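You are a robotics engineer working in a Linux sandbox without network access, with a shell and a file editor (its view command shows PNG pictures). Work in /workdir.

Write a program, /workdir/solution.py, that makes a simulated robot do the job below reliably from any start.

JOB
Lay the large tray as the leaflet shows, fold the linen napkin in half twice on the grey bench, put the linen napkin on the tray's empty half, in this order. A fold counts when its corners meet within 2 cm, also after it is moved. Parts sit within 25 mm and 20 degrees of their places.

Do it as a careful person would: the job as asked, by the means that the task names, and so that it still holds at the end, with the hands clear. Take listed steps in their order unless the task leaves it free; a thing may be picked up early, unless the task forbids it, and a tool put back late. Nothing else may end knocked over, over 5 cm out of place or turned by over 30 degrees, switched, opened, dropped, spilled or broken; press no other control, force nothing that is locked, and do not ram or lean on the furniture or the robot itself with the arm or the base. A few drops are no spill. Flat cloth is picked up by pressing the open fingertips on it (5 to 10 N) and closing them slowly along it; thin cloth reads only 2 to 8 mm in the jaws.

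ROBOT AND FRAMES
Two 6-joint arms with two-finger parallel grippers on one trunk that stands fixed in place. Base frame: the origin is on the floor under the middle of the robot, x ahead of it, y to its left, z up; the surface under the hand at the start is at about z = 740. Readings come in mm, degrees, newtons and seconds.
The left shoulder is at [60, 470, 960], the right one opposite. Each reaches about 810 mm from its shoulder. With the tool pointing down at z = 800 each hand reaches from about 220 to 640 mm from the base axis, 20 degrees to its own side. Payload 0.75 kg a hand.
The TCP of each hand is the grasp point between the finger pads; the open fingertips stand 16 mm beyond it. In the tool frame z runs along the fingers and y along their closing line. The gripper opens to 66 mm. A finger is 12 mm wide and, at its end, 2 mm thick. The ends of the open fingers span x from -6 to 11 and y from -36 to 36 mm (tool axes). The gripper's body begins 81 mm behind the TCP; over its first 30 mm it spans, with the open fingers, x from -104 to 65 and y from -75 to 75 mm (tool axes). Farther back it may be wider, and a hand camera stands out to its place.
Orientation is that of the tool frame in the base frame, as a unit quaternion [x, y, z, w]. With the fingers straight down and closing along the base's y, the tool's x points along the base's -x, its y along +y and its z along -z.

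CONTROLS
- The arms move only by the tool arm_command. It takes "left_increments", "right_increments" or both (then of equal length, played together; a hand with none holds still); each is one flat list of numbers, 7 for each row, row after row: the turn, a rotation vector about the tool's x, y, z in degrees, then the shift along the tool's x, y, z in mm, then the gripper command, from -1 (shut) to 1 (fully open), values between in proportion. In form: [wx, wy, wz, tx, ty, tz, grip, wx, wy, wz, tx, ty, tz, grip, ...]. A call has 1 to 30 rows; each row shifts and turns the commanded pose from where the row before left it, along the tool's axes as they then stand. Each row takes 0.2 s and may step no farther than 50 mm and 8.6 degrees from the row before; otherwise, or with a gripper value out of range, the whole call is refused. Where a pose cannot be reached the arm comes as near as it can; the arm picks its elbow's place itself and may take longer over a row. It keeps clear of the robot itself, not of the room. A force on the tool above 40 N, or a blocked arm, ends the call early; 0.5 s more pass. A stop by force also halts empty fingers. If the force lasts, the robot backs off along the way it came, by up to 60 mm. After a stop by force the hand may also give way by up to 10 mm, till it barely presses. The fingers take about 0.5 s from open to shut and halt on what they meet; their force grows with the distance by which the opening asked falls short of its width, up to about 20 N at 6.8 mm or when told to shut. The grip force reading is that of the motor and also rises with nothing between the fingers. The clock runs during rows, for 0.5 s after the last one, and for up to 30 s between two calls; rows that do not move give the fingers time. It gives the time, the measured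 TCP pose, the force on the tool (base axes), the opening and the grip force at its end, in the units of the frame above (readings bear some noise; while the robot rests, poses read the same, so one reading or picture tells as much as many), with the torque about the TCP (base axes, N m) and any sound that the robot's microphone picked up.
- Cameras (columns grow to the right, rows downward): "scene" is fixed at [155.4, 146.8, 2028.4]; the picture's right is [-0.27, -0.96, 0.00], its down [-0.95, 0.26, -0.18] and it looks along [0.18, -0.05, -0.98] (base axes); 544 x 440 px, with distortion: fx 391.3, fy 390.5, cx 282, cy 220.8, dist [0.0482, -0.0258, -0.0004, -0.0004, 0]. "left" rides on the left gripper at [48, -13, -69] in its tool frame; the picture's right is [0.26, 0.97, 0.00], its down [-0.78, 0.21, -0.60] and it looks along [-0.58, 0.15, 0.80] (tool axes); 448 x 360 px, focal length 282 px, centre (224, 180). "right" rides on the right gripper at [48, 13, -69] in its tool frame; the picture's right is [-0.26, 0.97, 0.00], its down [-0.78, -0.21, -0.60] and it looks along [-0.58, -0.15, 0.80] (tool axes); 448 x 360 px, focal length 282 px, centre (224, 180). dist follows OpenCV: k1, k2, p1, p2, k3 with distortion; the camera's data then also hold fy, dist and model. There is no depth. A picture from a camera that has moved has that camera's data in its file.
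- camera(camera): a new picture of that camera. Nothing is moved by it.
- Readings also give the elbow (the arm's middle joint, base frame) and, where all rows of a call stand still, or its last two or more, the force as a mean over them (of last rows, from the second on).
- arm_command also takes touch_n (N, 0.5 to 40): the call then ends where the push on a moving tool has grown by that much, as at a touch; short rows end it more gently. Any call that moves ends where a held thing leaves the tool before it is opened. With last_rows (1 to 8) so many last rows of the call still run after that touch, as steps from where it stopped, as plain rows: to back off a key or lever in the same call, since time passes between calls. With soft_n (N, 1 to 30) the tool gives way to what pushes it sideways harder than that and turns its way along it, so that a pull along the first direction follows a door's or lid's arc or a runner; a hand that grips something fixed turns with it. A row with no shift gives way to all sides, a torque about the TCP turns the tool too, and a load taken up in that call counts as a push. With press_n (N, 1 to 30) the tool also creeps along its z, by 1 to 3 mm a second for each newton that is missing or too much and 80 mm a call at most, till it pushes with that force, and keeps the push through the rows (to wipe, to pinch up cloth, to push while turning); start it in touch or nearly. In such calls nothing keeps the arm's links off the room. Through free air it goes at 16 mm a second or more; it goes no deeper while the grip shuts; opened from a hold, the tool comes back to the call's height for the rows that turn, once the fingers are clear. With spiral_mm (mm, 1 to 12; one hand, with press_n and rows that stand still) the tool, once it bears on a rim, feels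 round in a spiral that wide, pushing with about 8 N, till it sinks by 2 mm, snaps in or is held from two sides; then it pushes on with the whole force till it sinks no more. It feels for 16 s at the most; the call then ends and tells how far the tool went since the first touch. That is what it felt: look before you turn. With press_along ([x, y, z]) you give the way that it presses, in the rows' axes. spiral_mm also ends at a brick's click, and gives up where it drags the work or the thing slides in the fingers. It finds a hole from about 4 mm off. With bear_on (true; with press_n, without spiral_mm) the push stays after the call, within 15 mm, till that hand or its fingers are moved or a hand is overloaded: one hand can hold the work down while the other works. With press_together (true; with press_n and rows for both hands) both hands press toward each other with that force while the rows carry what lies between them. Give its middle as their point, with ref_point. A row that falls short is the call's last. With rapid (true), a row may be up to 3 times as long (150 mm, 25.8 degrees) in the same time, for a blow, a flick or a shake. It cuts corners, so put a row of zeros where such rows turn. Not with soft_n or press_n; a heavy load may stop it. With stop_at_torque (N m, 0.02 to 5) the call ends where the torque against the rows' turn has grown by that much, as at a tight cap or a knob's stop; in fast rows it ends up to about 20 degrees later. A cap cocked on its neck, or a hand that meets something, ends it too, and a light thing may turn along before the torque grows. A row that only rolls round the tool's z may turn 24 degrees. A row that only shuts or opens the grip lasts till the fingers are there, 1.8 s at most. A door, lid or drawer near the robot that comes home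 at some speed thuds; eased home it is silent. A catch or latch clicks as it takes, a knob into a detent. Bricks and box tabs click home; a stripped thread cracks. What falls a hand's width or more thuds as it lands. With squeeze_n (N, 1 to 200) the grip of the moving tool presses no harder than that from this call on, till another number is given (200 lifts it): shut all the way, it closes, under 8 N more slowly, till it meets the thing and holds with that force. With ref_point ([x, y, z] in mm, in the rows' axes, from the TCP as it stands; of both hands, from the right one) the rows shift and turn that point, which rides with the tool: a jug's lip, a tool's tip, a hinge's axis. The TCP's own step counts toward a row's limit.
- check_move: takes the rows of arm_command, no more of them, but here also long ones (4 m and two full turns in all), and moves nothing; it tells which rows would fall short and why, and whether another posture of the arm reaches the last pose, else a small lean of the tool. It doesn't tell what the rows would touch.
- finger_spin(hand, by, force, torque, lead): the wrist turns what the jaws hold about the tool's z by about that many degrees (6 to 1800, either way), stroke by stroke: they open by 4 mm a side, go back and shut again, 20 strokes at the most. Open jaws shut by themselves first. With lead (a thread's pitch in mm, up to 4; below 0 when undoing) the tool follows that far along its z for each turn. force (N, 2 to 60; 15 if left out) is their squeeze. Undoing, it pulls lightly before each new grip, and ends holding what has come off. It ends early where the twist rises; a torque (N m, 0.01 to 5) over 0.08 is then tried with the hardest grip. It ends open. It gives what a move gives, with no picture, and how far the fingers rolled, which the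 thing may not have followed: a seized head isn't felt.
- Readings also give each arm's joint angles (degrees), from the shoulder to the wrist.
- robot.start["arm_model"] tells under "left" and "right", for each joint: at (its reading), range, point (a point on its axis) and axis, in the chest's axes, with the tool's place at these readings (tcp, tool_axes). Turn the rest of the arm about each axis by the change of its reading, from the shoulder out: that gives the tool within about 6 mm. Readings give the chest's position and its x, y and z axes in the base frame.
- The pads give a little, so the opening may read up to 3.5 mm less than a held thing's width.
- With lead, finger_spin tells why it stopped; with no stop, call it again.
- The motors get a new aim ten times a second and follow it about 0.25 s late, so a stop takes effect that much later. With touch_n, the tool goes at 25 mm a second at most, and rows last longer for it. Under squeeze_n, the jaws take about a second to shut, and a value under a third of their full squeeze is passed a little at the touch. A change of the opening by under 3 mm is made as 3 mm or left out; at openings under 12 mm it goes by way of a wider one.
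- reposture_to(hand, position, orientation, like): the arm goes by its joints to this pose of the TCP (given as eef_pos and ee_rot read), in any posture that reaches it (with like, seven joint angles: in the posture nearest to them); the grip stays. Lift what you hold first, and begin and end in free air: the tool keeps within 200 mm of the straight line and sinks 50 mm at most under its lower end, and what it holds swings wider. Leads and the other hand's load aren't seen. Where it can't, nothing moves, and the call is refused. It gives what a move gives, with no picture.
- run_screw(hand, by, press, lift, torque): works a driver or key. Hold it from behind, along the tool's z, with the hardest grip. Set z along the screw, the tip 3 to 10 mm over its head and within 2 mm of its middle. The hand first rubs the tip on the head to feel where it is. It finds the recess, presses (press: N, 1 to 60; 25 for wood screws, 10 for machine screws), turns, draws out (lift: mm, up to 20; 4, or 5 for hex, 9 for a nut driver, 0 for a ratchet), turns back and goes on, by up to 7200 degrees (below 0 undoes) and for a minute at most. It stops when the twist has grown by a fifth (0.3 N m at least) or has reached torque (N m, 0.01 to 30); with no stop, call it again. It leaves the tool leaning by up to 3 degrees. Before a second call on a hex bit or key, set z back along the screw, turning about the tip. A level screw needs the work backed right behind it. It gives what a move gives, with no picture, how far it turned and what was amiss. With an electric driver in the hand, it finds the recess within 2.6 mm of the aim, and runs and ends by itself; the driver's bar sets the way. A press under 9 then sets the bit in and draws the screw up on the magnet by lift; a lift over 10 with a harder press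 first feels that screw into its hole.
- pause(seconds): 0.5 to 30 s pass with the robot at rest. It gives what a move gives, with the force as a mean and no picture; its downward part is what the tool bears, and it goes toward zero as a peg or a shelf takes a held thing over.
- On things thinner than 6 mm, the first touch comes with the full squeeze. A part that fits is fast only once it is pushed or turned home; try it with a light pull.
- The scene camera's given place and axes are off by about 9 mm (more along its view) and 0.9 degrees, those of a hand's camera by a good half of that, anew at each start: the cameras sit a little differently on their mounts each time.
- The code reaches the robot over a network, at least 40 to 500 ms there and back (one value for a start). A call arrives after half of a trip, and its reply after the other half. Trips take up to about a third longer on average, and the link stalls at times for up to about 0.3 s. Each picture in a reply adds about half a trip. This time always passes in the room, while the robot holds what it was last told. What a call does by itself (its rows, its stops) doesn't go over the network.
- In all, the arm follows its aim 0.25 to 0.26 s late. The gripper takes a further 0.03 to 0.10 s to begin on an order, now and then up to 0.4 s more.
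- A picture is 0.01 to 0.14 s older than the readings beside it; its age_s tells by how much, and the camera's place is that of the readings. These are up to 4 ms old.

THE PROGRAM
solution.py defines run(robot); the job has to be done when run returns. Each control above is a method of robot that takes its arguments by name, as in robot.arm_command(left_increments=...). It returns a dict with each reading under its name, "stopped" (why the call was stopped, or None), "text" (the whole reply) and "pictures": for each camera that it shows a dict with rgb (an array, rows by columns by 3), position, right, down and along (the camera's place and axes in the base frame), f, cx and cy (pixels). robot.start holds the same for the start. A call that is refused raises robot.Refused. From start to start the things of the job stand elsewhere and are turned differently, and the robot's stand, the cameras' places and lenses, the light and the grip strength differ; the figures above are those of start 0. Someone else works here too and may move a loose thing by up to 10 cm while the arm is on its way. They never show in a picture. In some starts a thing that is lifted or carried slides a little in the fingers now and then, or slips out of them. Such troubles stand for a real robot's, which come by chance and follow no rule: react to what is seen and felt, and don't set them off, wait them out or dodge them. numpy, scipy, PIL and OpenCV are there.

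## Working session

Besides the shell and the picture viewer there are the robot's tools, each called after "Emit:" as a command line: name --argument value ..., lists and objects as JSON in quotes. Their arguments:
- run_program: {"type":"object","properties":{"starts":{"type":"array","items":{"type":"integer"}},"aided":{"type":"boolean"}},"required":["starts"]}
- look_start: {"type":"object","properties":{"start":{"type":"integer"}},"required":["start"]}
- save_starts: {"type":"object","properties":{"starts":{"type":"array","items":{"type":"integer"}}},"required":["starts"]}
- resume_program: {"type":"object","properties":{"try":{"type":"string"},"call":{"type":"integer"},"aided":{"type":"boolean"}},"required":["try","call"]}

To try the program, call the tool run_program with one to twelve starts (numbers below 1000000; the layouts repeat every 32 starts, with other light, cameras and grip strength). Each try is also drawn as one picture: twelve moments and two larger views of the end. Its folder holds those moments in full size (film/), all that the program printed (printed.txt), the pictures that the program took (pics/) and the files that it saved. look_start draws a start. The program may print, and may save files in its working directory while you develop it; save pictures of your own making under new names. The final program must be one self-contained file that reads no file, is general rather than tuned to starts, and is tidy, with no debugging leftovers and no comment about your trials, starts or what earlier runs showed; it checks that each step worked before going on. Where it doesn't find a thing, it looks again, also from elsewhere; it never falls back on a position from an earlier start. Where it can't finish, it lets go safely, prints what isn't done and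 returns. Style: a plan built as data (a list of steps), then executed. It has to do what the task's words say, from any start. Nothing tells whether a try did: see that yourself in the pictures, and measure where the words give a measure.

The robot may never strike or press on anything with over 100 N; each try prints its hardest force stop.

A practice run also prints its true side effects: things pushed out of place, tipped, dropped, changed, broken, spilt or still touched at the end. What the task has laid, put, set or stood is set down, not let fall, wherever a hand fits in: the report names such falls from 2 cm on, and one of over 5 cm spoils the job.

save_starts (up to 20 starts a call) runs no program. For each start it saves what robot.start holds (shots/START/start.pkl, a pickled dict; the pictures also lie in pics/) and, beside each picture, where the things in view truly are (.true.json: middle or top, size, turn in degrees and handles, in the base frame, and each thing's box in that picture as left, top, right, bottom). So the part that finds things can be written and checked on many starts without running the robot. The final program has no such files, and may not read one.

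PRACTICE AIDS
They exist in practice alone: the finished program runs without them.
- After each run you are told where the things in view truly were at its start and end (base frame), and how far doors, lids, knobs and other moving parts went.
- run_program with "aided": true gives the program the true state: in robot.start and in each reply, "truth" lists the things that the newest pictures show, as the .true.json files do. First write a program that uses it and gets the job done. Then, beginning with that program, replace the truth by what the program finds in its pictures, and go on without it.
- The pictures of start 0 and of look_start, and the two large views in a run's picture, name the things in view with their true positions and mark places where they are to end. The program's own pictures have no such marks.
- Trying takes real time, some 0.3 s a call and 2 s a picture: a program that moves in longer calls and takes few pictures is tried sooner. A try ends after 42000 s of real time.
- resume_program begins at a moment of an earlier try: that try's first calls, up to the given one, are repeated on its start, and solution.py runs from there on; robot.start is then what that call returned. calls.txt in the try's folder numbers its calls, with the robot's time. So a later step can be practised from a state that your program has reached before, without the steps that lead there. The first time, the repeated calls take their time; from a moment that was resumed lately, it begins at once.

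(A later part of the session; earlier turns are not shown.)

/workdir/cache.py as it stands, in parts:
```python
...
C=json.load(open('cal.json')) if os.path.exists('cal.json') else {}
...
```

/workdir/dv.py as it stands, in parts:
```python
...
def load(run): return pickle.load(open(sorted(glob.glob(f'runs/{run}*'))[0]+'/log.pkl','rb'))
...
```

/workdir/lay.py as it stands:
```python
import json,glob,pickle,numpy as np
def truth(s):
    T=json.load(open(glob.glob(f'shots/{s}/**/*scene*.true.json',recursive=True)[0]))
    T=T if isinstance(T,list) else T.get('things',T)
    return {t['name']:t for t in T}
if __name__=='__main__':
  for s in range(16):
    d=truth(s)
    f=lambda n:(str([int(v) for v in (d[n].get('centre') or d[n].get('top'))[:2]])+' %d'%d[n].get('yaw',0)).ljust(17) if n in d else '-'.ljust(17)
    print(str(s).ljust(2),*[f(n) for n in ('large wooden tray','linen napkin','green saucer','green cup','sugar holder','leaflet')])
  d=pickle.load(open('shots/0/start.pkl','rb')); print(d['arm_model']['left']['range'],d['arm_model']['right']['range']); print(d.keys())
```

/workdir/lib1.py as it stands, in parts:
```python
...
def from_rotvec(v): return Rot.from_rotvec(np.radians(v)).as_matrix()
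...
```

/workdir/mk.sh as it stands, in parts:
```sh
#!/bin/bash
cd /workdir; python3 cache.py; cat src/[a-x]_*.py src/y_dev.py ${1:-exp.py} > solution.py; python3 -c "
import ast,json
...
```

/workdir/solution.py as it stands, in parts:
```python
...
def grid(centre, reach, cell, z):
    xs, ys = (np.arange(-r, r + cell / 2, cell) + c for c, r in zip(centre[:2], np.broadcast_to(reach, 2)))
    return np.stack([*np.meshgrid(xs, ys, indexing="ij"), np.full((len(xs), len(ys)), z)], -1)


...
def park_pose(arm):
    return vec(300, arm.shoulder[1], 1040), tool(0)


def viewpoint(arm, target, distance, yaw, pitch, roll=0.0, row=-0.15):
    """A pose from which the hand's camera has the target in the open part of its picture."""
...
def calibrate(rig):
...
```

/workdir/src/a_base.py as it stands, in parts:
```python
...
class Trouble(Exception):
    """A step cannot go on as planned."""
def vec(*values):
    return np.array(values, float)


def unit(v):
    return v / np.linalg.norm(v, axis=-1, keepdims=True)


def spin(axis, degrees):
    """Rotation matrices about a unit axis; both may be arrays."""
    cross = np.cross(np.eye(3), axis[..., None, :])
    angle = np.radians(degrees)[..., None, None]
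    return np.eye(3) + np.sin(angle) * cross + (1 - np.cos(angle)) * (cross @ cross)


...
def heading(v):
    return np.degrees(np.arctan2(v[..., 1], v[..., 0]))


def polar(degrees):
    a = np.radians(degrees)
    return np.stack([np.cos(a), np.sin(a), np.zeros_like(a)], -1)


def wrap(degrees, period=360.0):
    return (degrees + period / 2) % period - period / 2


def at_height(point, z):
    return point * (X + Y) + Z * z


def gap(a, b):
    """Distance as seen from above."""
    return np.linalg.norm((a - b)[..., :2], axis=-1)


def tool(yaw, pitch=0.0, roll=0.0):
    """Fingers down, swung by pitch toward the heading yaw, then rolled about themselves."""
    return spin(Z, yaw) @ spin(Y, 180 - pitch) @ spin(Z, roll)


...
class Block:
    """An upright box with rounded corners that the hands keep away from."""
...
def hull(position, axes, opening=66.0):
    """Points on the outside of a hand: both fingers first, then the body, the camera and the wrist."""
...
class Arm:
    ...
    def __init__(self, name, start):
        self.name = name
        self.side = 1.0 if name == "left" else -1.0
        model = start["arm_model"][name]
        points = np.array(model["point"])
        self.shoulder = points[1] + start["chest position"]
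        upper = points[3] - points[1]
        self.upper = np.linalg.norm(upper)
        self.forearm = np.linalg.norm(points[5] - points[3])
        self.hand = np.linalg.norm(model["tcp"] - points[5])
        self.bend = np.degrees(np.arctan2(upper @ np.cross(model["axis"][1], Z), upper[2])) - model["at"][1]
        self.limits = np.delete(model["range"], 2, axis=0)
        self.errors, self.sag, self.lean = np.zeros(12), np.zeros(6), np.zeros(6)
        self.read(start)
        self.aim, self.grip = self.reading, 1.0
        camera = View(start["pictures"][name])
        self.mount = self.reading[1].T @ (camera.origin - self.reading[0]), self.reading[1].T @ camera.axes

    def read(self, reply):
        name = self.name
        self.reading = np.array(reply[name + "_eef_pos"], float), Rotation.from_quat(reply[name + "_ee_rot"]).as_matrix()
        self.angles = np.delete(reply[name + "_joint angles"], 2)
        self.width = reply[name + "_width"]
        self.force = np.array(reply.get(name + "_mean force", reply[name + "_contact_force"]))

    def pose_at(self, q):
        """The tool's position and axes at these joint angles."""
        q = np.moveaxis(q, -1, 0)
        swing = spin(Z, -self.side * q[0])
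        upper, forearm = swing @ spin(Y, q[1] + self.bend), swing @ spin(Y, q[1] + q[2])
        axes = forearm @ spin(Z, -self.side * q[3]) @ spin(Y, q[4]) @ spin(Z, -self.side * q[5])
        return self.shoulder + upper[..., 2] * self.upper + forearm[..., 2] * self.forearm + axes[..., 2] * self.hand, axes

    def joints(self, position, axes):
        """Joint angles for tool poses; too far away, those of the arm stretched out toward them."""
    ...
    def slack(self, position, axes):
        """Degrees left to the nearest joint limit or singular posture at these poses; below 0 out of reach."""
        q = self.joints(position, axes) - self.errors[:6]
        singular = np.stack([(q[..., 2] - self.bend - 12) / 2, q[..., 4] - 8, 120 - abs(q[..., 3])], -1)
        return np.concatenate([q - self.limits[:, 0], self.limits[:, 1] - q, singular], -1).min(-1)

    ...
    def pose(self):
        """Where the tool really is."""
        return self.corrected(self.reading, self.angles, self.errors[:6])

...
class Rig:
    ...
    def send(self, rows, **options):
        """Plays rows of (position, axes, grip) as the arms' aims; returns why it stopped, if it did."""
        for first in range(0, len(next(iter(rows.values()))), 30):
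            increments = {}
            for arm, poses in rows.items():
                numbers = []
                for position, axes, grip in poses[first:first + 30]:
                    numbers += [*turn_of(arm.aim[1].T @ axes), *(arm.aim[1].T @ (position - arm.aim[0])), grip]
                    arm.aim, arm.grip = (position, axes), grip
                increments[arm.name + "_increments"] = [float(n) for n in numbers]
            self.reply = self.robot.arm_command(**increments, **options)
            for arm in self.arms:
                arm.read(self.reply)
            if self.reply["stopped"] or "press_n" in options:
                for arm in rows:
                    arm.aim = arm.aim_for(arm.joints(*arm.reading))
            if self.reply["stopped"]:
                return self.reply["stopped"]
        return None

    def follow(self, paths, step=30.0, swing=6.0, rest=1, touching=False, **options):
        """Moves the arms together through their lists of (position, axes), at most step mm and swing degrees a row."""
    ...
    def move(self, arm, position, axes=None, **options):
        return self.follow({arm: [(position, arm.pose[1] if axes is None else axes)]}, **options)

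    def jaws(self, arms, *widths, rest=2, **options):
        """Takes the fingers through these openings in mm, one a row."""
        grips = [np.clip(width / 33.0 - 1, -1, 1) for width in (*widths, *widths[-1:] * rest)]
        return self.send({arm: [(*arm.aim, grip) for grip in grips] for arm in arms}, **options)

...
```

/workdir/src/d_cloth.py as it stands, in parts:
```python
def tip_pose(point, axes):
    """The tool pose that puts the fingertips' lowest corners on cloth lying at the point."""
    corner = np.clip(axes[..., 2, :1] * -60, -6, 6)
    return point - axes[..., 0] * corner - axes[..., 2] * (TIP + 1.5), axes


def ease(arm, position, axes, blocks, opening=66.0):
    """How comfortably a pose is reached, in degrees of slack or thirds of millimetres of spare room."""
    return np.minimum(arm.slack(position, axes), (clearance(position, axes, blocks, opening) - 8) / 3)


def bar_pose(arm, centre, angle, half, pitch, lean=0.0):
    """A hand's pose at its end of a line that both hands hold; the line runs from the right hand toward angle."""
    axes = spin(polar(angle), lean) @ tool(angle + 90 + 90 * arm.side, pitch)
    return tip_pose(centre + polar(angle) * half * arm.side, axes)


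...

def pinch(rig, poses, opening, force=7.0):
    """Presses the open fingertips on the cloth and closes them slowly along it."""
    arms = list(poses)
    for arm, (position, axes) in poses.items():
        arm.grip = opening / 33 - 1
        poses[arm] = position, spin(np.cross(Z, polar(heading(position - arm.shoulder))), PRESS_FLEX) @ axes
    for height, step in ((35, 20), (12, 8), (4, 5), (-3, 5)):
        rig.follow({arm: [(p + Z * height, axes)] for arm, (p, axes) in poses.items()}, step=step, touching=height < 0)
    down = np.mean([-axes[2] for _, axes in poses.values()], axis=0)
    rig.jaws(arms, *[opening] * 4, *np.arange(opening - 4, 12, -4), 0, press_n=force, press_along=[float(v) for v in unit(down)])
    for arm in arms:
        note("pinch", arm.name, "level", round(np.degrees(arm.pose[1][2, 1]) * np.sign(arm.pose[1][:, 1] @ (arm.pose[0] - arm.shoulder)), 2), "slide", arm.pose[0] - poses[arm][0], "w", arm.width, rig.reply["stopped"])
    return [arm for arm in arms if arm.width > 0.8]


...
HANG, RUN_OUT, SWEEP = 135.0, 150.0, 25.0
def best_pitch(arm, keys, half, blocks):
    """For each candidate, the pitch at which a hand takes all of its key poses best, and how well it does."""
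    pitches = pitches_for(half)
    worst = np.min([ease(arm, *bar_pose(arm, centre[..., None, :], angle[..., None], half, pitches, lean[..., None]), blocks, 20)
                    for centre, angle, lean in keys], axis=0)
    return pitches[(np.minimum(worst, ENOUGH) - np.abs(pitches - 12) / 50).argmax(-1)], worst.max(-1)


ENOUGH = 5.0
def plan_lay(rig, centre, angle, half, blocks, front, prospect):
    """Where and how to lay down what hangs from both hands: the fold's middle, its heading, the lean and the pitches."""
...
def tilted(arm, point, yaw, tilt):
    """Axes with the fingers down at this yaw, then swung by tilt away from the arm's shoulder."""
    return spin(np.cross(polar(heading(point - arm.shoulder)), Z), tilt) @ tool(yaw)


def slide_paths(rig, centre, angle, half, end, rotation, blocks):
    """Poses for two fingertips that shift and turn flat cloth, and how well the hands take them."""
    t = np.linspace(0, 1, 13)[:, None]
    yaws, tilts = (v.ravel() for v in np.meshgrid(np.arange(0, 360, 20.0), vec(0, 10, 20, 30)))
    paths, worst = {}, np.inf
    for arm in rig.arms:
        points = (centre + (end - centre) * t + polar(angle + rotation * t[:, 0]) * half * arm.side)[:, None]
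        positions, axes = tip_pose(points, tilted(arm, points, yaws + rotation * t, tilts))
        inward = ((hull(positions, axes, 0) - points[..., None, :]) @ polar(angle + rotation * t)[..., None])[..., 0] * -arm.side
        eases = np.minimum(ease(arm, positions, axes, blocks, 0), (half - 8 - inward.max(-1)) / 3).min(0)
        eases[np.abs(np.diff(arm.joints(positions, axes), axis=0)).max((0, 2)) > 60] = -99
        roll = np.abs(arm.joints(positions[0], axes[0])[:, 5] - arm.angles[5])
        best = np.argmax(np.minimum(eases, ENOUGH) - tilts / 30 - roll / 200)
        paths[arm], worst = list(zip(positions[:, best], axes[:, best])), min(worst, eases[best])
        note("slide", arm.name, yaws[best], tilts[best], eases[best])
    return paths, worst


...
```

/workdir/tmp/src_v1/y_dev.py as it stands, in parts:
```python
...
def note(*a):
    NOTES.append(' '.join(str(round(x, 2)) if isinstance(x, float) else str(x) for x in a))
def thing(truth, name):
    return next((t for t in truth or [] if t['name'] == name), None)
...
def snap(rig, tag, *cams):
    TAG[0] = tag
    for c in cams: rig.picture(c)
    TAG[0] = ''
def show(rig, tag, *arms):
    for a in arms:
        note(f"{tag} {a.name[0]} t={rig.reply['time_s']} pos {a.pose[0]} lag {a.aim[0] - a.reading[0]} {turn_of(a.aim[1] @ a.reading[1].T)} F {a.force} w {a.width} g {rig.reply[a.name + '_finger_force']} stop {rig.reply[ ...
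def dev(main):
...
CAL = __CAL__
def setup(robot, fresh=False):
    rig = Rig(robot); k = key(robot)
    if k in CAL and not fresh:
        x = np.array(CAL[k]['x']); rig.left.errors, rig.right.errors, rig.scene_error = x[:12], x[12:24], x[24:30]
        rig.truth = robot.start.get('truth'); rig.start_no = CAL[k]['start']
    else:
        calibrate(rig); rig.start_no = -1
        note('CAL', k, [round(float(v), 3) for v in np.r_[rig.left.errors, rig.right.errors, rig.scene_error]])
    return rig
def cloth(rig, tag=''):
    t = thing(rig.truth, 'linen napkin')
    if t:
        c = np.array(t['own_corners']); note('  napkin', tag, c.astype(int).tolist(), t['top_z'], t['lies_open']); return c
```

```bash
cd /workdir && python3 - <<'EOF'
s=open('src/a_base.py').read()
s=s.replace('''    def jaws(self, arms''','''    def travel(self, goals, **options):
        """Takes the hands to these poses in straight lines, turning them the way that the wrists' joints allow."""
        t = np.linspace(0, 1, 9)[1:, None]
        paths = {}
        for arm, (position, axes) in goals.items():
            start, end = arm.joints(*arm.pose), arm.joints(position, axes)
            paths[arm] = list(zip(arm.pose[0] + (position - arm.pose[0]) * t, arm.pose_at(start + (end - start) * t)[1]))
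        return self.follow(paths, **{"step": 45.0, "swing": 8.0, **options})

    def jaws(self, arms''')
open('src/a_base.py','w').write(s)
s=open('src/d_cloth.py').read()
i=s.index('def slide_paths')
s=s[:i]+'''def slide_paths(rig, centre, spots, ends, rotation, blocks):
    """Poses for two fingertips that press on flat cloth at their spots, turn it and bring its middle to one of the ends."""
    t = np.linspace(0, 1, 7)[:, None, None, None]
    yaws, tilts = (v.ravel() for v in np.meshgrid(np.arange(0, 360, 30.0), vec(0, 12, 24, 36)))
    options = {}
    for arm, spot in spots.items():
        outward = (spin(Z, rotation * t[..., 0]) @ (spot - centre))
        points = centre + (ends[:, None] - centre) * t + outward
        positions, axes = tip_pose(points, tilted(arm, points, yaws + rotation * t[..., 0], tilts))
        room = ((hull(positions, axes, 0) - (points - outward)[..., None, :]) * unit(outward)[..., None, :]).sum(-1).min(-1)
        eases = np.minimum(ease(arm, positions, axes, blocks, 0), (room - 8) / 3).min(0)
        q = arm.joints(positions, axes)
        eases[np.abs(np.diff(q, axis=0)).max((0, 3)) > 90] = -99
        best = np.argmax(np.minimum(eases, ENOUGH) - tilts / 30 - np.abs(q[0, ..., 5] - arm.angles[5]) / 200, -1)
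        index = np.arange(len(ends))
        options[arm] = positions[:, index, best], axes[:, index, best], eases[index, best]
    return options


def slide(rig, paths, depth):
    for arm in paths:
        arm.grip = -1.0
    rig.travel({arm: (path[0][0] + Z * 70, path[0][1]) for arm, path in paths.items()})
    for height, step in ((12, 20), (-depth, 5)):
        rig.follow({arm: [(path[0][0] + Z * height, path[0][1])] for arm, path in paths.items()}, step=step, touching=height < 0)
    rig.follow({arm: [(p - Z * depth, r) for p, r in path] for arm, path in paths.items()}, step=12, touching=True)
    note("slid", [(arm.pose[0] - path[-1][0], arm.force) for arm, path in paths.items()], rig.reply["stopped"])
    rig.follow({arm: [(arm.pose[0] + Z * 70, arm.pose[1])] for arm in paths}, step=15)
'''
s=s.replace('force=7.0','force=9.0')
open('src/d_cloth.py','w').write(s)
open('cache.py','a').write('''
import pickle,numpy as np
S={}
for f in glob.glob('shots/*/start.pkl'):
    S[str(np.round(pickle.load(open(f,'rb'))['pictures']['scene']['position'][:2]).astype(int).tolist())]=int(f.split('/')[1])
for k,v in S.items(): C.setdefault(k,dict(start=v))
json.dump(C,open('cal.json','w'))
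''')
s=open('src/y_dev.py').read()
s=s.replace("if k in CAL and not fresh:","if 'x' in CAL.get(k, {}) and not fresh:").replace("calibrate(rig); rig.start_no = -1","calibrate(rig); rig.start_no = CAL.get(k, {}).get('start', -1)")
s=s.replace("note('  napkin', tag, c.astype(int).tolist(), t['top_z'], t['lies_open']); return c","note('  napkin', tag, c.astype(int).tolist(), t['top_z'], t['lies_open'], np.array(t['corners'])[:, :2].astype(int).tolist()); return c")
open('src/y_dev.py','w').write(s)
EOF
cat > exp.py <<'EOF'
A = np.array
def fold(rig, tag, c0, a0, half, plan, opening, blocks):
    c1, a1, lean, P1 = plan
    d = polar(a1 - 90 * np.sign(lean)); hang = 140 - opening / 2 + 10
    top = c1 - d * RUN_OUT + Z * hang
    P0 = {a: best_pitch(a, [(c0, A(a0), A(0.))], half, blocks) for a in rig.arms}
    note(tag, 'pitches', A(list(P0.values())).ravel())
    if min(p[1] for p in P0.values()) < 0: raise Trouble('pinch')
    rig.travel({a: bar_pose(a, c0 + Z * 90, a0, max(half + 30, 130), P0[a][0]) for a in rig.arms})
    held = pinch(rig, {a: bar_pose(a, c0, a0, half, P0[a][0]) for a in rig.arms}, opening)
    snap(rig, tag + 'shut', 'left', 'right')
    cloth(rig, 'pinched')
    def at(c, angle, l, t): return {a: bar_pose(a, c, angle, half - 2, P0[a][0] + (P1[a] - P0[a][0]) * t, l) for a in rig.arms}
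    def go(keys, **o): return rig.follow({a: [k[a] for k in keys] for a in rig.arms}, **o)
    go([at(c0 + Z * 25, a0, 0, 0)], step=10)
    if min(a.width for a in rig.arms) < 0.8: raise Trouble('lost %s' % [a.width for a in rig.arms])
    ts = np.linspace(0, 1, 5)[1:]
    go([at(c0 + Z * 25 + (top - c0 - Z * 25) * t, a0 + (a1 - a0) * t, lean / 4 * t, t) for t in ts], step=18, rest=3)
    snap(rig, tag + 'hang', 'right'); note([a.width for a in rig.arms], rig.reply['stopped'])
    go([at(top + d * 35 - Z * 20, a1, lean / 3, 1), at(c1 - d * 8 + Z * 10, a1, lean, 1), at(c1 + Z * 5, a1, lean, 1)], step=14)
    note([(a.width, a.pose[0] - at(c1 + Z * 5, a1, lean, 1)[a][0]) for a in rig.arms], rig.reply['stopped'])
    rig.jaws(rig.arms, 14); go([at(c1 + d * SWEEP + Z * 5, a1, lean, 1), at(c1 + d * SWEEP + Z * 80, a1, lean / 2, 1)], step=10)
    return view(rig, tag + 'end', c1 - d * 60), d
def view(rig, tag, c):
    rig.left.grip = rig.right.grip = 1
    rig.travel({a: viewpoint(a, at_height(c, 740) + Y * a.side * 40, 330, heading(c - a.shoulder), 5) for a in rig.arms}, rest=2); snap(rig, tag, 'left', 'right')
    return cloth(rig, tag)
def outline(rig):
    return np.array(thing(rig.truth, 'linen napkin')['corners'])
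@dev
def run(robot):
    rig = setup(robot)
    variant = rig.start_no // 32 % 6; second = rig.start_no % 2
    T = robot.start['truth']; rig.truth = T
    rig.travel({a: (vec(400, a.side * 250, 960), tool(-a.side * 60)) for a in rig.arms})
    snap(rig, 'start', 'scene'); T = rig.truth
    c = cloth(rig); tray = A(thing(T, 'large wooden tray')['centre']); front = tray[0] - 190
    blocks = [Block(tray, 0, (266, 381), 756, 70), Block(A(thing(T, 'green saucer')['centre']), 0, (153, 153), 761, 76), Block(A(thing(T, 'green cup')['centre']), 0, (140, 140), 803, 70)]
    depth, across, open2, in_spine, in_free, lift, style = [(3, 0, 30, 22, 18, 25, 0), (3, 40, 36, 22, 18, 45, 1), (6, 20, 36, 28, 18, 70, 2), (1, 40, 30, 18, 22, 25, 1), (6, 40, 30, 28, 22, 45, 2), (1, 20, 40, 22, 22, 70, 0)][variant]
    note('variant', depth, across, open2, in_spine, in_free, lift, style)
    c0, a0 = c.mean(0), heading(c[0] - c[1]); a0 = 90 + wrap(a0 - 90, 90)
    plan = plan_lay(rig, c0, a0, 124, blocks, front, lambda e, a, d: (e[:, 0] * 0 + 9, (d[:, 0] < 0) * (3 if (variant + second) % 2 else -3)))
    c, d = fold(rig, '1', c0, a0, 124, plan, 30, blocks)
    def mism(c):
        o = np.argsort(c @ np.cross(Z, d)); return c[o[0]] - c[o[1]], c[o[2]] - c[o[3]]
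    note('RESULT1', *mism(c))
    o = outline(rig); centre = at_height(o.mean(0), 741)
    e = np.roll(o, -1, 0) - o; angle = heading(e[np.argmax(np.linalg.norm(e, axis=1))]); angle = 90 + wrap(angle - 90, 180)
    sign = np.sign(plan[2]); d = polar(angle - 90 * sign); rotation = wrap(-90 - heading(d))
    spots = {a: centre + polar(angle) * a.side * 112 + polar(angle + 90 * np.sign(rotation)) * a.side * across for a in rig.arms}
    ends = grid((front + 175, 25), (15, 75), 15.0, 741).reshape(-1, 3); ends[:, 0] = np.maximum(ends[:, 0] - 15, 395)
    opt = slide_paths(rig, centre, spots, ends, rotation, blocks)
    e2 = np.min([best_pitch(a, [(ends, ends[:, 0] * 0 + 90, ends[:, 0] * 0)], 46, blocks)[1] for a in rig.arms], 0)
    worst = np.min([e2, *(v[2] for v in opt.values())], 0); k = np.argmax(np.minimum(worst, ENOUGH) - gap(ends, centre) / 50)
    note('slide to', ends[k], [v[2][k] for v in opt.values()], e2[k])
    if worst[k] < 0: raise Trouble('slide')
    slide(rig, {a: list(zip(v[0][:, k], v[1][:, k])) for a, v in opt.items()}, depth); c = view(rig, 'slid', ends[k]); d = -Y; note('RESULT_slid', *mism(c))
    o = outline(rig); centre = at_height(o.mean(0), 741)
    e = np.roll(o, -1, 0) - o; angle = wrap(heading(e[np.argmax(np.linalg.norm(e, axis=1))]), 180); d = polar(angle - 90)
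    spine = np.sort((o - centre) @ d)[2:].mean(); free = np.sort((c - centre) @ d)[2:].mean(); along_ = polar(angle); centre = centre + along_ * ((c.mean(0) - centre) @ along_)
    P, Q = centre + d * (spine - in_spine), centre + d * (free + in_free)
    c0, a0, half = (P + Q) / 2, heading(Q - P), gap(P, Q) / 2
    plan = plan_lay(rig, c0, a0, half, blocks, front, lambda e, a, d: (e[:, 0] * 0 + 9, (d[:, 0] < 0) * 3))
    c, d = fold(rig, '2', c0, a0, half, plan, open2, blocks)
    note('RESULT2', np.linalg.norm(c[:, None] - c, axis=2).max(), (c - c.mean(0)).ravel())
    rig.travel({rig.left: park_pose(rig.left)})
    a = rig.right; o = outline(rig); right = -polar(plan[1]); lead = unit(d + right); C = at_height(o[np.argmax(o @ lead)], 742)
    if style == 0: grip, yaw, opening = C - lead * 34, heading(lead) + 90, 36
    if style == 1: grip, yaw, opening = C - right * 18 - d * 22, heading(right) + 180, 30
    if style == 2: grip, yaw, opening = C - right * 18 - d * 12, heading(right) + 180, 40
    yaw = 60 + wrap(yaw - 60, 180); note('yaw', yaw)
    rig.travel({a: tip_pose(grip + Z * 80, tool(yaw, 10))})
    pinch(rig, {a: tip_pose(grip, tool(yaw, 10))}, opening); snap(rig, '3shut', 'right')
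    sx = np.sign(d[0]); end = tray + vec(46 * sx, 83 - 46, 0); via = end - X * 85 * sx
    keys = [(grip + Z * 15 + lead * 5, yaw), (vec(via[0] + 20 * sx, tray[1] + 240, 740 + lift), yaw - 30 * sx), (vec(via[0], tray[1] + 155, 748 + lift), yaw - 45 * sx), (via + Z * lift * 0.8, yaw - 45 * sx), (end - X * 30 * sx + Z * 14, yaw - 15 * sx), (end + Z * 7, yaw)]
    for i, (p, y) in enumerate(keys):
        rig.move(a, *tip_pose(p, tool(y, 10)), step=14, rest=0)
        if i in (1, 3): snap(rig, f'3drag{i}', 'right'); cloth(rig, 'drag')
    note('w', a.width); rig.jaws([a], 16); rig.move(a, a.pose[0] + Z * 60, step=12); a.grip = 1
    rig.travel({a: viewpoint(a, tray + Y * 83, 260, 20, 10)}, rest=2); snap(rig, '3end', 'right'); c = cloth(rig, 'final')
    note('RESULT3', np.linalg.norm(c[:, None] - c, axis=2).max(), thing(rig.truth, 'linen napkin')['centre'] - tray - Y * 83)
EOF
./mk.sh && cat > fake.py <<'EOF'
"""Offline dry run of solution.py's motion with a kinematic stand-in (pictures and truth stay those of the start)."""
import pickle,sys,numpy as np,json,glob
from scipy.spatial.transform import Rotation as R
from lay import truth
class Fake:
    class Refused(Exception): pass
    def __init__(s,n,G):
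        s.start=pickle.load(open(f'shots/{n}/start.pkl','rb')); s.start['truth']=list(truth(n).values()); s.G=G; s.t=0; s.calls=0
        s.arms={k:G['Arm'](k,s.start) for k in ('left','right')}; s.p={k:a.reading for k,a in s.arms.items()}; s.grip={k:1 for k in s.arms}
    def reply(s):
        r=dict(stopped=None,time_s=s.t,text='')
        for k,a in s.arms.items():
            q=a.joints(*s.p[k]); r.update({k+'_eef_pos':s.p[k][0],k+'_ee_rot':R.from_matrix(s.p[k][1]).as_quat(),k+'_joint angles':np.insert(q,2,0),k+'_width':max(1.6,(s.grip[k]+1)*33),k+'_contact_force':[0,0,0],k+'_finger_force':0})
        return r
    def arm_command(s,**kw):
        s.calls+=1
        for k,a in s.arms.items():
            rows=np.reshape(kw.get(k+'_increments',[]),(-1,7))
            for r in rows:
                assert np.linalg.norm(r[:3])<=8.6 and np.linalg.norm(r[3:6])<=50,r
                p,m=s.p[k]; q0=a.joints(p,m); s.p[k]=p+m@r[3:6],m@R.from_rotvec(np.radians(r[:3])).as_matrix(); s.grip[k]=r[6]
                sl=a.slack(*s.p[k]); dq=np.abs(a.joints(*s.p[k])-q0).max()
                if sl<-1 or dq>40: print('call',s.calls,k,'slack %.1f dq %.0f'%(sl,dq),np.round(s.p[k][0]))
        s.t+=0.5+0.2*max(len(kw.get(k+'_increments',[]))//7 for k in s.arms)
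        return s.reply()
    def camera(s,camera): return dict(pictures={camera:s.start['pictures'][camera]},truth=s.start['truth'])
EOF
```

```text
(no output)
```

Emit:
run_program --starts '[1,33,65,97,129,161,0,32,64,96,128,160]' --aided true

```text
start 1: the program ran to its end; ended at 129 s after 64 calls; force stops 0; side effects: none; picture: runs/016_start1/film.png
truly, at the start (base frame, mm): green saucer middle [337.0, 254.0, 751.0], turned -117.0 degrees; green cup middle [594.0, 213.0, 771.0], turned 32.0 degrees; sugar sachet middle [635.0, -357.0, 781.0], turned -95.0 degrees; linen napkin middle [450.0, -50.0, 740.0], its own corners [[305.0, 85.0, 740.0], [315.0, -195.0, 740.0], [595.0, -185.0, 740.0], [585.0, 95.0, 740.0]], 100% lying open; grey bench top [610.0, -150.0, 740.0], turned -90.0 degrees; tray's empty half top [440.0, -332.0, 748.0], turned -90.0 degrees; microwave timer dial middle [600.0, 827.0, 1007.0], turned to 0.0 degrees (shut 0.0, open 300.0); microwave power dial middle [600.0, 827.0, 1104.0], turned to 180.0 degrees (shut 0.0, open 180.0); large wooden tray middle [440.0, -415.0, 748.0], turned -90.0 degrees; sugar holder middle [635.0, -357.0, 752.0], turned -95.0 degrees; leaflet middle [806.0, -377.0, 873.0], turned -96.0 degrees
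truly, at the end (base frame, mm): green saucer middle [337.0, 254.0, 751.0], turned -117.0 degrees; green cup middle [594.0, 213.0, 771.0], turned 32.0 degrees; sugar sachet middle [635.0, -357.0, 781.0], turned -95.0 degrees; linen napkin middle [460.0, -380.0, 756.0], its own corners [[412.0, -312.0, 748.0], [396.0, -310.0, 748.0], [365.0, -397.0, 748.0], [391.0, -375.0, 748.0]], 21% lying open; grey bench top [610.0, -150.0, 740.0], turned -90.0 degrees; tray's empty half top [440.0, -332.0, 748.0], turned -90.0 degrees; large wooden tray middle [440.0, -415.0, 748.0], turned -90.0 degrees; sugar holder middle [635.0, -357.0, 752.0], turned -95.0 degrees
truly, parts that move: microwave timer dial turns from 0 (shut) to 300 (open) degrees: 0 at the start, 0 to 0 on the way, 0 at the end; microwave power dial turns from 0 (shut) to 180 (open) degrees: 180 at the start, 180 to 180 on the way, 180 at the end

start 33: the program ran to its end; ended at 118 s after 64 calls; force stops 0; side effects: none; picture: runs/016_start33/film.png
truly, at the start (base frame, mm): green saucer middle [337.0, 254.0, 751.0], turned -117.0 degrees; green cup middle [594.0, 213.0, 771.0], turned 32.0 degrees; sugar sachet middle [635.0, -357.0, 781.0], turned -95.0 degrees; linen napkin middle [450.0, -50.0, 740.0], its own corners [[305.0, 85.0, 740.0], [315.0, -195.0, 740.0], [595.0, -185.0, 740.0], [585.0, 95.0, 740.0]], 100% lying open; grey bench top [610.0, -150.0, 740.0], turned -90.0 degrees; tray's empty half top [440.0, -332.0, 748.0], turned -90.0 degrees; large wooden tray middle [440.0, -415.0, 748.0], turned -90.0 degrees; sugar holder middle [635.0, -357.0, 752.0], turned -95.0 degrees; leaflet middle [806.0, -377.0, 873.0], turned -96.0 degrees
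truly, at the end (base frame, mm): green saucer middle [337.0, 254.0, 751.0], turned -117.0 degrees; green cup middle [594.0, 213.0, 771.0], turned 32.0 degrees; sugar sachet middle [635.0, -357.0, 781.0], turned -95.0 degrees; linen napkin middle [454.0, -368.0, 757.0], its own corners [[355.0, -359.0, 752.0], [396.0, -415.0, 759.0], [406.0, -288.0, 760.0], [389.0, -303.0, 756.0]], 22% lying open; grey bench top [610.0, -150.0, 740.0], turned -90.0 degrees; tray's empty half top [440.0, -332.0, 748.0], turned -90.0 degrees; large wooden tray middle [440.0, -415.0, 748.0], turned -90.0 degrees; sugar holder middle [635.0, -357.0, 752.0], turned -95.0 degrees

start 65: the program ran to its end; ended at 53 s after 27 calls; force stops 0; side effects: none; picture: runs/016_start65/film.png
truly, at the start (base frame, mm): green saucer middle [337.0, 254.0, 751.0], turned -117.0 degrees; green cup middle [594.0, 213.0, 771.0], turned 32.0 degrees; sugar sachet middle [635.0, -357.0, 781.0], turned -95.0 degrees; linen napkin middle [450.0, -50.0, 740.0], its own corners [[305.0, 85.0, 740.0], [315.0, -195.0, 740.0], [595.0, -185.0, 740.0], [585.0, 95.0, 740.0]], 100% lying open; grey bench top [610.0, -150.0, 740.0], turned -90.0 degrees; tray's empty half top [440.0, -332.0, 748.0], turned -90.0 degrees; large wooden tray middle [440.0, -415.0, 748.0], turned -90.0 degrees; sugar holder middle [635.0, -357.0, 752.0], turned -95.0 degrees
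truly, at the end (base frame, mm): green saucer middle [337.0, 254.0, 751.0], turned -117.0 degrees; green cup middle [594.0, 213.0, 771.0], turned 32.0 degrees; sugar sachet middle [635.0, -357.0, 781.0], turned -95.0 degrees; linen napkin middle [405.0, 44.0, 746.0], its own corners [[544.0, 72.0, 740.0], [267.0, 81.0, 740.0], [272.0, 69.0, 740.0], [521.0, 54.0, 740.0]], 31% lying open; grey bench top [610.0, -150.0, 740.0], turned -90.0 degrees; tray's empty half top [440.0, -332.0, 748.0], turned -90.0 degrees; large wooden tray middle [440.0, -415.0, 748.0], turned -90.0 degrees
CRASH ^^
    return umr_maximum(a, axis, None, out, keepdims, initial, where)
ValueError: zero-size array to reduction operation maximum which has no identity

start 97: the program ran to its end; ended at 66 s after 37 calls; force stops 0; side effects: none; picture: runs/016_start97/film.png
truly, at the start (base frame, mm): green saucer middle [337.0, 254.0, 751.0], turned -117.0 degrees; green cup middle [594.0, 213.0, 771.0], turned 32.0 degrees; sugar sachet middle [635.0, -357.0, 781.0], turned -95.0 degrees; linen napkin middle [450.0, -50.0, 740.0], its own corners [[305.0, 85.0, 740.0], [315.0, -195.0, 740.0], [595.0, -185.0, 740.0], [585.0, 95.0, 740.0]], 100% lying open; grey bench top [610.0, -150.0, 740.0], turned -90.0 degrees; tray's empty half top [440.0, -332.0, 748.0], turned -90.0 degrees
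truly, at the end (base frame, mm): green saucer middle [337.0, 254.0, 751.0], turned -117.0 degrees; green cup middle [594.0, 213.0, 771.0], turned 32.0 degrees; sugar sachet middle [635.0, -357.0, 781.0], turned -95.0 degrees; linen napkin middle [412.0, -66.0, 741.0], its own corners [[301.0, 42.0, 740.0], [565.0, -53.0, 740.0], [565.0, -50.0, 740.0], [301.0, 40.0, 741.0]], 48% lying open; grey bench top [610.0, -150.0, 740.0], turned -90.0 degrees; tray's empty half top [440.0, -332.0, 748.0], turned -90.0 degrees; large wooden tray middle [440.0, -415.0, 748.0], turned -90.0 degrees; sugar holder middle [635.0, -357.0, 752.0], turned -95.0 degrees
CRASH ^^^^^^^^^^^^^^^^^^^^^^^
  File "solution.py", line 656, in fold
    if min(a.width for a in rig.arms) < 0.8: raise Trouble('lost %s' % [a.width for a in rig.arms])
                                             ^^^^^^^^^^^^^^^^^^^^^^^^^^^^^^^^^^^^^^^^^^^^^^^^^^^^^^
<run_path>.Trouble: lost [0.0, 0.0]

start 129: the program ran to its end; ended at 52 s after 27 calls; force stops 0; side effects: none; picture: runs/016_start129/film.png
truly, at the start (base frame, mm): green saucer middle [337.0, 254.0, 751.0], turned -117.0 degrees; green cup middle [594.0, 213.0, 771.0], turned 32.0 degrees; sugar sachet middle [635.0, -357.0, 781.0], turned -95.0 degrees; linen napkin middle [450.0, -50.0, 740.0], its own corners [[305.0, 85.0, 740.0], [315.0, -195.0, 740.0], [595.0, -185.0, 740.0], [585.0, 95.0, 740.0]], 100% lying open; grey bench top [610.0, -150.0, 740.0], turned -90.0 degrees; tray's empty half top [440.0, -332.0, 748.0], turned -90.0 degrees; large wooden tray middle [440.0, -415.0, 748.0], turned -90.0 degrees; sugar holder middle [635.0, -357.0, 752.0], turned -95.0 degrees
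truly, at the end (base frame, mm): green saucer middle [337.0, 254.0, 751.0], turned -117.0 degrees; green cup middle [594.0, 213.0, 771.0], turned 32.0 degrees; sugar sachet middle [635.0, -357.0, 781.0], turned -95.0 degrees; linen napkin middle [390.0, 56.0, 744.0], its own corners [[514.0, 111.0, 742.0], [255.0, 121.0, 748.0], [251.0, 115.0, 743.0], [510.0, 115.0, 740.0]], 35% lying open; grey bench top [610.0, -150.0, 740.0], turned -90.0 degrees; tray's empty half top [440.0, -332.0, 748.0], turned -90.0 degrees; large wooden tray middle [440.0, -415.0, 748.0], turned -90.0 degrees
CRASH  '2', c0, a0, half, plan, open2, blocks)
           ~~~~^^^^^^^^^^^^^^^^^^^^^^^^^^^^^^^^^^^^^^^^^^^^^
  File "solution.py", line 648, in fold
    if min(p[1] for p in P0.values()) < 0: raise Trouble('pinch')
                                           ^^^^^^^^^^^^^^^^^^^^^^
<run_path>.Trouble: pinch

start 161: the program ran to its end; ended at 119 s after 64 calls; force stops 0; side effects: none; picture: runs/016_start161/film.png
truly, at the start (base frame, mm): green saucer middle [337.0, 254.0, 751.0], turned -117.0 degrees; green cup middle [594.0, 213.0, 771.0], turned 32.0 degrees; sugar sachet middle [635.0, -357.0, 781.0], turned -95.0 degrees; linen napkin middle [450.0, -50.0, 740.0], its own corners [[305.0, 85.0, 740.0], [315.0, -195.0, 740.0], [595.0, -185.0, 740.0], [585.0, 95.0, 740.0]], 100% lying open; grey bench top [610.0, -150.0, 740.0], turned -90.0 degrees; tray's empty half top [440.0, -332.0, 748.0], turned -90.0 degrees; large wooden tray middle [440.0, -415.0, 748.0], turned -90.0 degrees; sugar holder middle [635.0, -357.0, 752.0], turned -95.0 degrees
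truly, at the end (base frame, mm): green saucer middle [337.0, 254.0, 751.0], turned -117.0 degrees; green cup middle [594.0, 213.0, 771.0], turned 32.0 degrees; sugar sachet middle [635.0, -357.0, 781.0], turned -95.0 degrees; linen napkin middle [466.0, -358.0, 754.0], its own corners [[408.0, -293.0, 748.0], [406.0, -301.0, 748.0], [470.0, -295.0, 748.0], [410.0, -294.0, 749.0]], 17% lying open; grey bench top [610.0, -150.0, 740.0], turned -90.0 degrees; tray's empty half top [440.0, -332.0, 748.0], turned -90.0 degrees; large wooden tray middle [440.0, -415.0, 748.0], turned -90.0 degrees; sugar holder middle [635.0, -357.0, 752.0], turned -95.0 degrees

start 0: the program ran to its end; ended at 166 s after 84 calls; force stops 0; side effects: none; picture: runs/016_start0/film.png
truly, at the start (base frame, mm): green saucer middle [326.0, 265.0, 751.0], turned -85.0 degrees; green cup middle [639.0, 252.0, 771.0], turned 117.0 degrees; sugar sachet middle [566.0, -303.0, 781.0], turned -78.0 degrees; linen napkin middle [400.0, -50.0, 740.0], its own corners [[255.0, 85.0, 740.0], [265.0, -195.0, 740.0], [545.0, -185.0, 740.0], [535.0, 95.0, 740.0]], 100% lying open; grey bench top [560.0, -150.0, 740.0], turned -90.0 degrees; tray's empty half top [390.0, -332.0, 748.0], turned -90.0 degrees; microwave timer dial middle [550.0, 827.0, 1007.0], turned to 0.0 degrees (shut 0.0, open 300.0); large wooden tray middle [390.0, -415.0, 748.0], turned -90.0 degrees; sugar holder middle [566.0, -303.0, 752.0], turned -78.0 degrees; leaflet middle [737.0, -483.0, 873.0], turned -98.0 degrees
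truly, at the end (base frame, mm): green saucer middle [326.0, 265.0, 751.0], turned -85.0 degrees; green cup middle [639.0, 252.0, 771.0], turned 117.0 degrees; sugar sachet middle [566.0, -303.0, 781.0], turned -78.0 degrees; linen napkin middle [406.0, -375.0, 756.0], its own corners [[310.0, -384.0, 756.0], [332.0, -354.0, 748.0], [390.0, -287.0, 756.0], [362.0, -304.0, 758.0]], 20% lying open; grey bench top [560.0, -150.0, 740.0], turned -90.0 degrees; tray's empty half top [390.0, -332.0, 748.0], turned -90.0 degrees; large wooden tray middle [390.0, -415.0, 748.0], turned -90.0 degrees; sugar holder middle [566.0, -303.0, 752.0], turned -78.0 degrees; microwave timer dial middle [550.0, 827.0, 1007.0], turned to 0.0 degrees (shut 0.0, open 300.0)
truly, parts that move: microwave timer dial turns from 0 (shut) to 300 (open) degrees: 0 at the start, 0 to 0 on the way, 0 at the end

start 32: the program ran to its end; ended at 64 s after 31 calls; force stops 0; side effects: linen napkin is still touched; picture: runs/016_start32/film.png
truly, at the start (base frame, mm): green saucer middle [326.0, 265.0, 751.0], turned -85.0 degrees; green cup middle [639.0, 252.0, 771.0], turned 117.0 degrees; sugar sachet middle [566.0, -303.0, 781.0], turned -78.0 degrees; linen napkin middle [400.0, -50.0, 740.0], its own corners [[255.0, 85.0, 740.0], [265.0, -195.0, 740.0], [545.0, -185.0, 740.0], [535.0, 95.0, 740.0]], 100% lying open; grey bench top [560.0, -150.0, 740.0], turned -90.0 degrees; tray's empty half top [390.0, -332.0, 748.0], turned -90.0 degrees; microwave timer dial middle [550.0, 827.0, 1007.0], turned to 0.0 degrees (shut 0.0, open 300.0); large wooden tray middle [390.0, -415.0, 748.0], turned -90.0 degrees; microwave power dial middle [550.0,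 827.0, 1104.0], turned to 180.0 degrees (shut 0.0, open 180.0); sugar holder middle [566.0, -303.0, 752.0], turned -78.0 degrees; leaflet middle [737.0, -483.0, 873.0], turned -98.0 degrees
truly, at the end (base frame, mm): green saucer middle [326.0, 265.0, 751.0], turned -85.0 degrees; green cup middle [639.0, 252.0, 771.0], turned 117.0 degrees; sugar sachet middle [566.0, -303.0, 781.0], turned -78.0 degrees; linen napkin middle [395.0, -60.0, 743.0], its own corners [[265.0, 75.0, 740.0], [279.0, -205.0, 740.0], [518.0, -198.0, 740.0], [516.0, 82.0, 740.0]], 90% lying open; grey bench top [560.0, -150.0, 740.0], turned -90.0 degrees; tray's empty half top [390.0, -332.0, 748.0], turned -90.0 degrees; sugar holder middle [566.0, -303.0, 752.0], turned -78.0 degrees; large wooden tray middle [390.0, -415.0, 748.0], turned -90.0 degrees
truly, parts that move: microwave timer dial turns from 0 (shut) to 300 (open) degrees: 0 at the start, 0 to 0 on the way, 0 at the end; microwave power dial turns from 0 (shut) to 180 (open) degrees: 180 at the start, 180 to 180 on the way, 180 at the end
CRASH ^^^^^^^^^^^^^^^^^^^^^^^
  File "solution.py", line 656, in fold
    if min(a.width for a in rig.arms) < 0.8: raise Trouble('lost %s' % [a.width for a in rig.arms])
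                                             ^^^^^^^^^^^^^^^^^^^^^^^^^^^^^^^^^^^^^^^^^^^^^^^^^^^^^^
<run_path>.Trouble: lost [0.0, 1.9]

start 64: the program ran to its end; ended at 71 s after 31 calls; force stops 0; side effects: linen napkin is still touched; picture: runs/016_start64/film.png
truly, at the start (base frame, mm): green saucer middle [326.0, 265.0, 751.0], turned -85.0 degrees; green cup middle [639.0, 252.0, 771.0], turned 117.0 degrees; sugar sachet middle [566.0, -303.0, 781.0], turned -78.0 degrees; linen napkin middle [400.0, -50.0, 740.0], its own corners [[255.0, 85.0, 740.0], [265.0, -195.0, 740.0], [545.0, -185.0, 740.0], [535.0, 95.0, 740.0]], 100% lying open; grey bench top [560.0, -150.0, 740.0], turned -90.0 degrees; tray's empty half top [390.0, -332.0, 748.0], turned -90.0 degrees; microwave timer dial middle [550.0, 827.0, 1007.0], turned to 0.0 degrees (shut 0.0, open 300.0); large wooden tray middle [390.0, -415.0, 748.0], turned -90.0 degrees
truly, at the end (base frame, mm): green saucer middle [326.0, 265.0, 751.0], turned -85.0 degrees; green cup middle [639.0, 252.0, 771.0], turned 117.0 degrees; sugar sachet middle [566.0, -303.0, 781.0], turned -78.0 degrees; linen napkin middle [393.0, -43.0, 742.0], its own corners [[265.0, 93.0, 740.0], [273.0, -187.0, 740.0], [526.0, -176.0, 740.0], [504.0, 104.0, 740.0]], 90% lying open; tray's empty half top [390.0, -332.0, 748.0], turned -90.0 degrees; sugar holder middle [566.0, -303.0, 752.0], turned -78.0 degrees; large wooden tray middle [390.0, -415.0, 748.0], turned -90.0 degrees
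truly, parts that move: microwave timer dial turns from 0 (shut) to 300 (open) degrees: 0 at the start, 0 to 0 on the way, 0 at the end
CRASH ^^^^^^^^^^^^^^^^^^^^^^^
  File "solution.py", line 656, in fold
    if min(a.width for a in rig.arms) < 0.8: raise Trouble('lost %s' % [a.width for a in rig.arms])
                                             ^^^^^^^^^^^^^^^^^^^^^^^^^^^^^^^^^^^^^^^^^^^^^^^^^^^^^^
<run_path>.Trouble: lost [2.0, 0.0]

start 96: the program ran to its end; ended at 77 s after 31 calls; force stops 0; side effects: linen napkin is still touched; picture: runs/016_start96/film.png
truly, at the start (base frame, mm): green saucer middle [326.0, 265.0, 751.0], turned -85.0 degrees; green cup middle [639.0, 252.0, 771.0], turned 117.0 degrees; sugar sachet middle [566.0, -303.0, 781.0], turned -78.0 degrees; linen napkin middle [400.0, -50.0, 740.0], its own corners [[255.0, 85.0, 740.0], [265.0, -195.0, 740.0], [545.0, -185.0, 740.0], [535.0, 95.0, 740.0]], 100% lying open; grey bench top [560.0, -150.0, 740.0], turned -90.0 degrees; tray's empty half top [390.0, -332.0, 748.0], turned -90.0 degrees; large wooden tray middle [390.0, -415.0, 748.0], turned -90.0 degrees; sugar holder middle [566.0, -303.0, 752.0], turned -78.0 degrees
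truly, at the end (base frame, mm): green saucer middle [326.0, 265.0, 751.0], turned -85.0 degrees; green cup middle [639.0, 252.0, 771.0], turned 117.0 degrees; sugar sachet middle [566.0, -303.0, 781.0], turned -78.0 degrees; linen napkin middle [389.0, -45.0, 742.0], its own corners [[255.0, 88.0, 740.0], [269.0, -192.0, 740.0], [527.0, -175.0, 740.0], [501.0, 104.0, 743.0]], 93% lying open; grey bench top [560.0, -150.0, 740.0], turned -90.0 degrees; tray's empty half top [390.0, -332.0, 748.0], turned -90.0 degrees; sugar holder middle [566.0, -303.0, 752.0], turned -78.0 degrees; large wooden tray middle [390.0, -415.0, 748.0], turned -90.0 degrees
CRASH ^^^^^^^^^^^^^^^^^^^^^^^
  File "solution.py", line 656, in fold
    if min(a.width for a in rig.arms) < 0.8: raise Trouble('lost %s' % [a.width for a in rig.arms])
                                             ^^^^^^^^^^^^^^^^^^^^^^^^^^^^^^^^^^^^^^^^^^^^^^^^^^^^^^
<run_path>.Trouble: lost [1.4, 0.0]

start 128: the program ran to its end; ended at 163 s after 84 calls; force stops 0; side effects: none; picture: runs/016_start128/film.png
truly, at the start (base frame, mm): green saucer middle [326.0, 265.0, 751.0], turned -85.0 degrees; green cup middle [639.0, 252.0, 771.0], turned 117.0 degrees; sugar sachet middle [566.0, -303.0, 781.0], turned -78.0 degrees; linen napkin middle [400.0, -50.0, 740.0], its own corners [[255.0, 85.0, 740.0], [265.0, -195.0, 740.0], [545.0, -185.0, 740.0], [535.0, 95.0, 740.0]], 100% lying open; grey bench top [560.0, -150.0, 740.0], turned -90.0 degrees; tray's empty half top [390.0, -332.0, 748.0], turned -90.0 degrees; large wooden tray middle [390.0, -415.0, 748.0], turned -90.0 degrees
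truly, at the end (base frame, mm): green saucer middle [326.0, 265.0, 751.0], turned -85.0 degrees; green cup middle [639.0, 252.0, 771.0], turned 117.0 degrees; sugar sachet middle [566.0, -303.0, 781.0], turned -78.0 degrees; linen napkin middle [398.0, -378.0, 755.0], its own corners [[300.0, -353.0, 749.0], [326.0, -431.0, 749.0], [344.0, -324.0, 748.0], [331.0, -309.0, 748.0]], 24% lying open; grey bench top [560.0, -150.0, 740.0], turned -90.0 degrees; tray's empty half top [390.0, -332.0, 748.0], turned -90.0 degrees; large wooden tray middle [390.0, -415.0, 748.0], turned -90.0 degrees; sugar holder middle [566.0, -303.0, 752.0], turned -78.0 degrees

start 160: the program ran to its end; ended at 52 s after 23 calls; force stops 0; side effects: none; picture: runs/016_start160/film.png
truly, at the start (base frame, mm): green saucer middle [326.0, 265.0, 751.0], turned -85.0 degrees; green cup middle [639.0, 252.0, 771.0], turned 117.0 degrees; sugar sachet middle [566.0, -303.0, 781.0], turned -78.0 degrees; linen napkin middle [400.0, -50.0, 740.0], its own corners [[255.0, 85.0, 740.0], [265.0, -195.0, 740.0], [545.0, -185.0, 740.0], [535.0, 95.0, 740.0]], 100% lying open; grey bench top [560.0, -150.0, 740.0], turned -90.0 degrees; tray's empty half top [390.0, -332.0, 748.0], turned -90.0 degrees; sugar holder middle [566.0, -303.0, 752.0], turned -78.0 degrees; large wooden tray middle [390.0, -415.0, 748.0], turned -90.0 degrees; leaflet middle [737.0, -483.0, 873.0], turned -98.0 degrees
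truly, at the end (base frame, mm): green saucer middle [326.0, 265.0, 751.0], turned -85.0 degrees; green cup middle [639.0, 252.0, 771.0], turned 117.0 degrees; sugar sachet middle [566.0, -303.0, 781.0], turned -78.0 degrees; linen napkin middle [393.0, -45.0, 741.0], its own corners [[250.0, 83.0, 740.0], [276.0, -196.0, 740.0], [531.0, -174.0, 740.0], [510.0, 105.0, 740.0]], 95% lying open; grey bench top [560.0, -150.0, 740.0], turned -90.0 degrees; sugar holder middle [566.0, -303.0, 752.0], turned -78.0 degrees; large wooden tray middle [390.0, -415.0, 748.0], turned -90.0 degrees
CRASH ^^^^^^^^^^^^^^^^^^^^^^^
  File "solution.py", line 656, in fold
    if min(a.width for a in rig.arms) < 0.8: raise Trouble('lost %s' % [a.width for a in rig.arms])
                                             ^^^^^^^^^^^^^^^^^^^^^^^^^^^^^^^^^^^^^^^^^^^^^^^^^^^^^^
<run_path>.Trouble: lost [0.0, 0.0]
```

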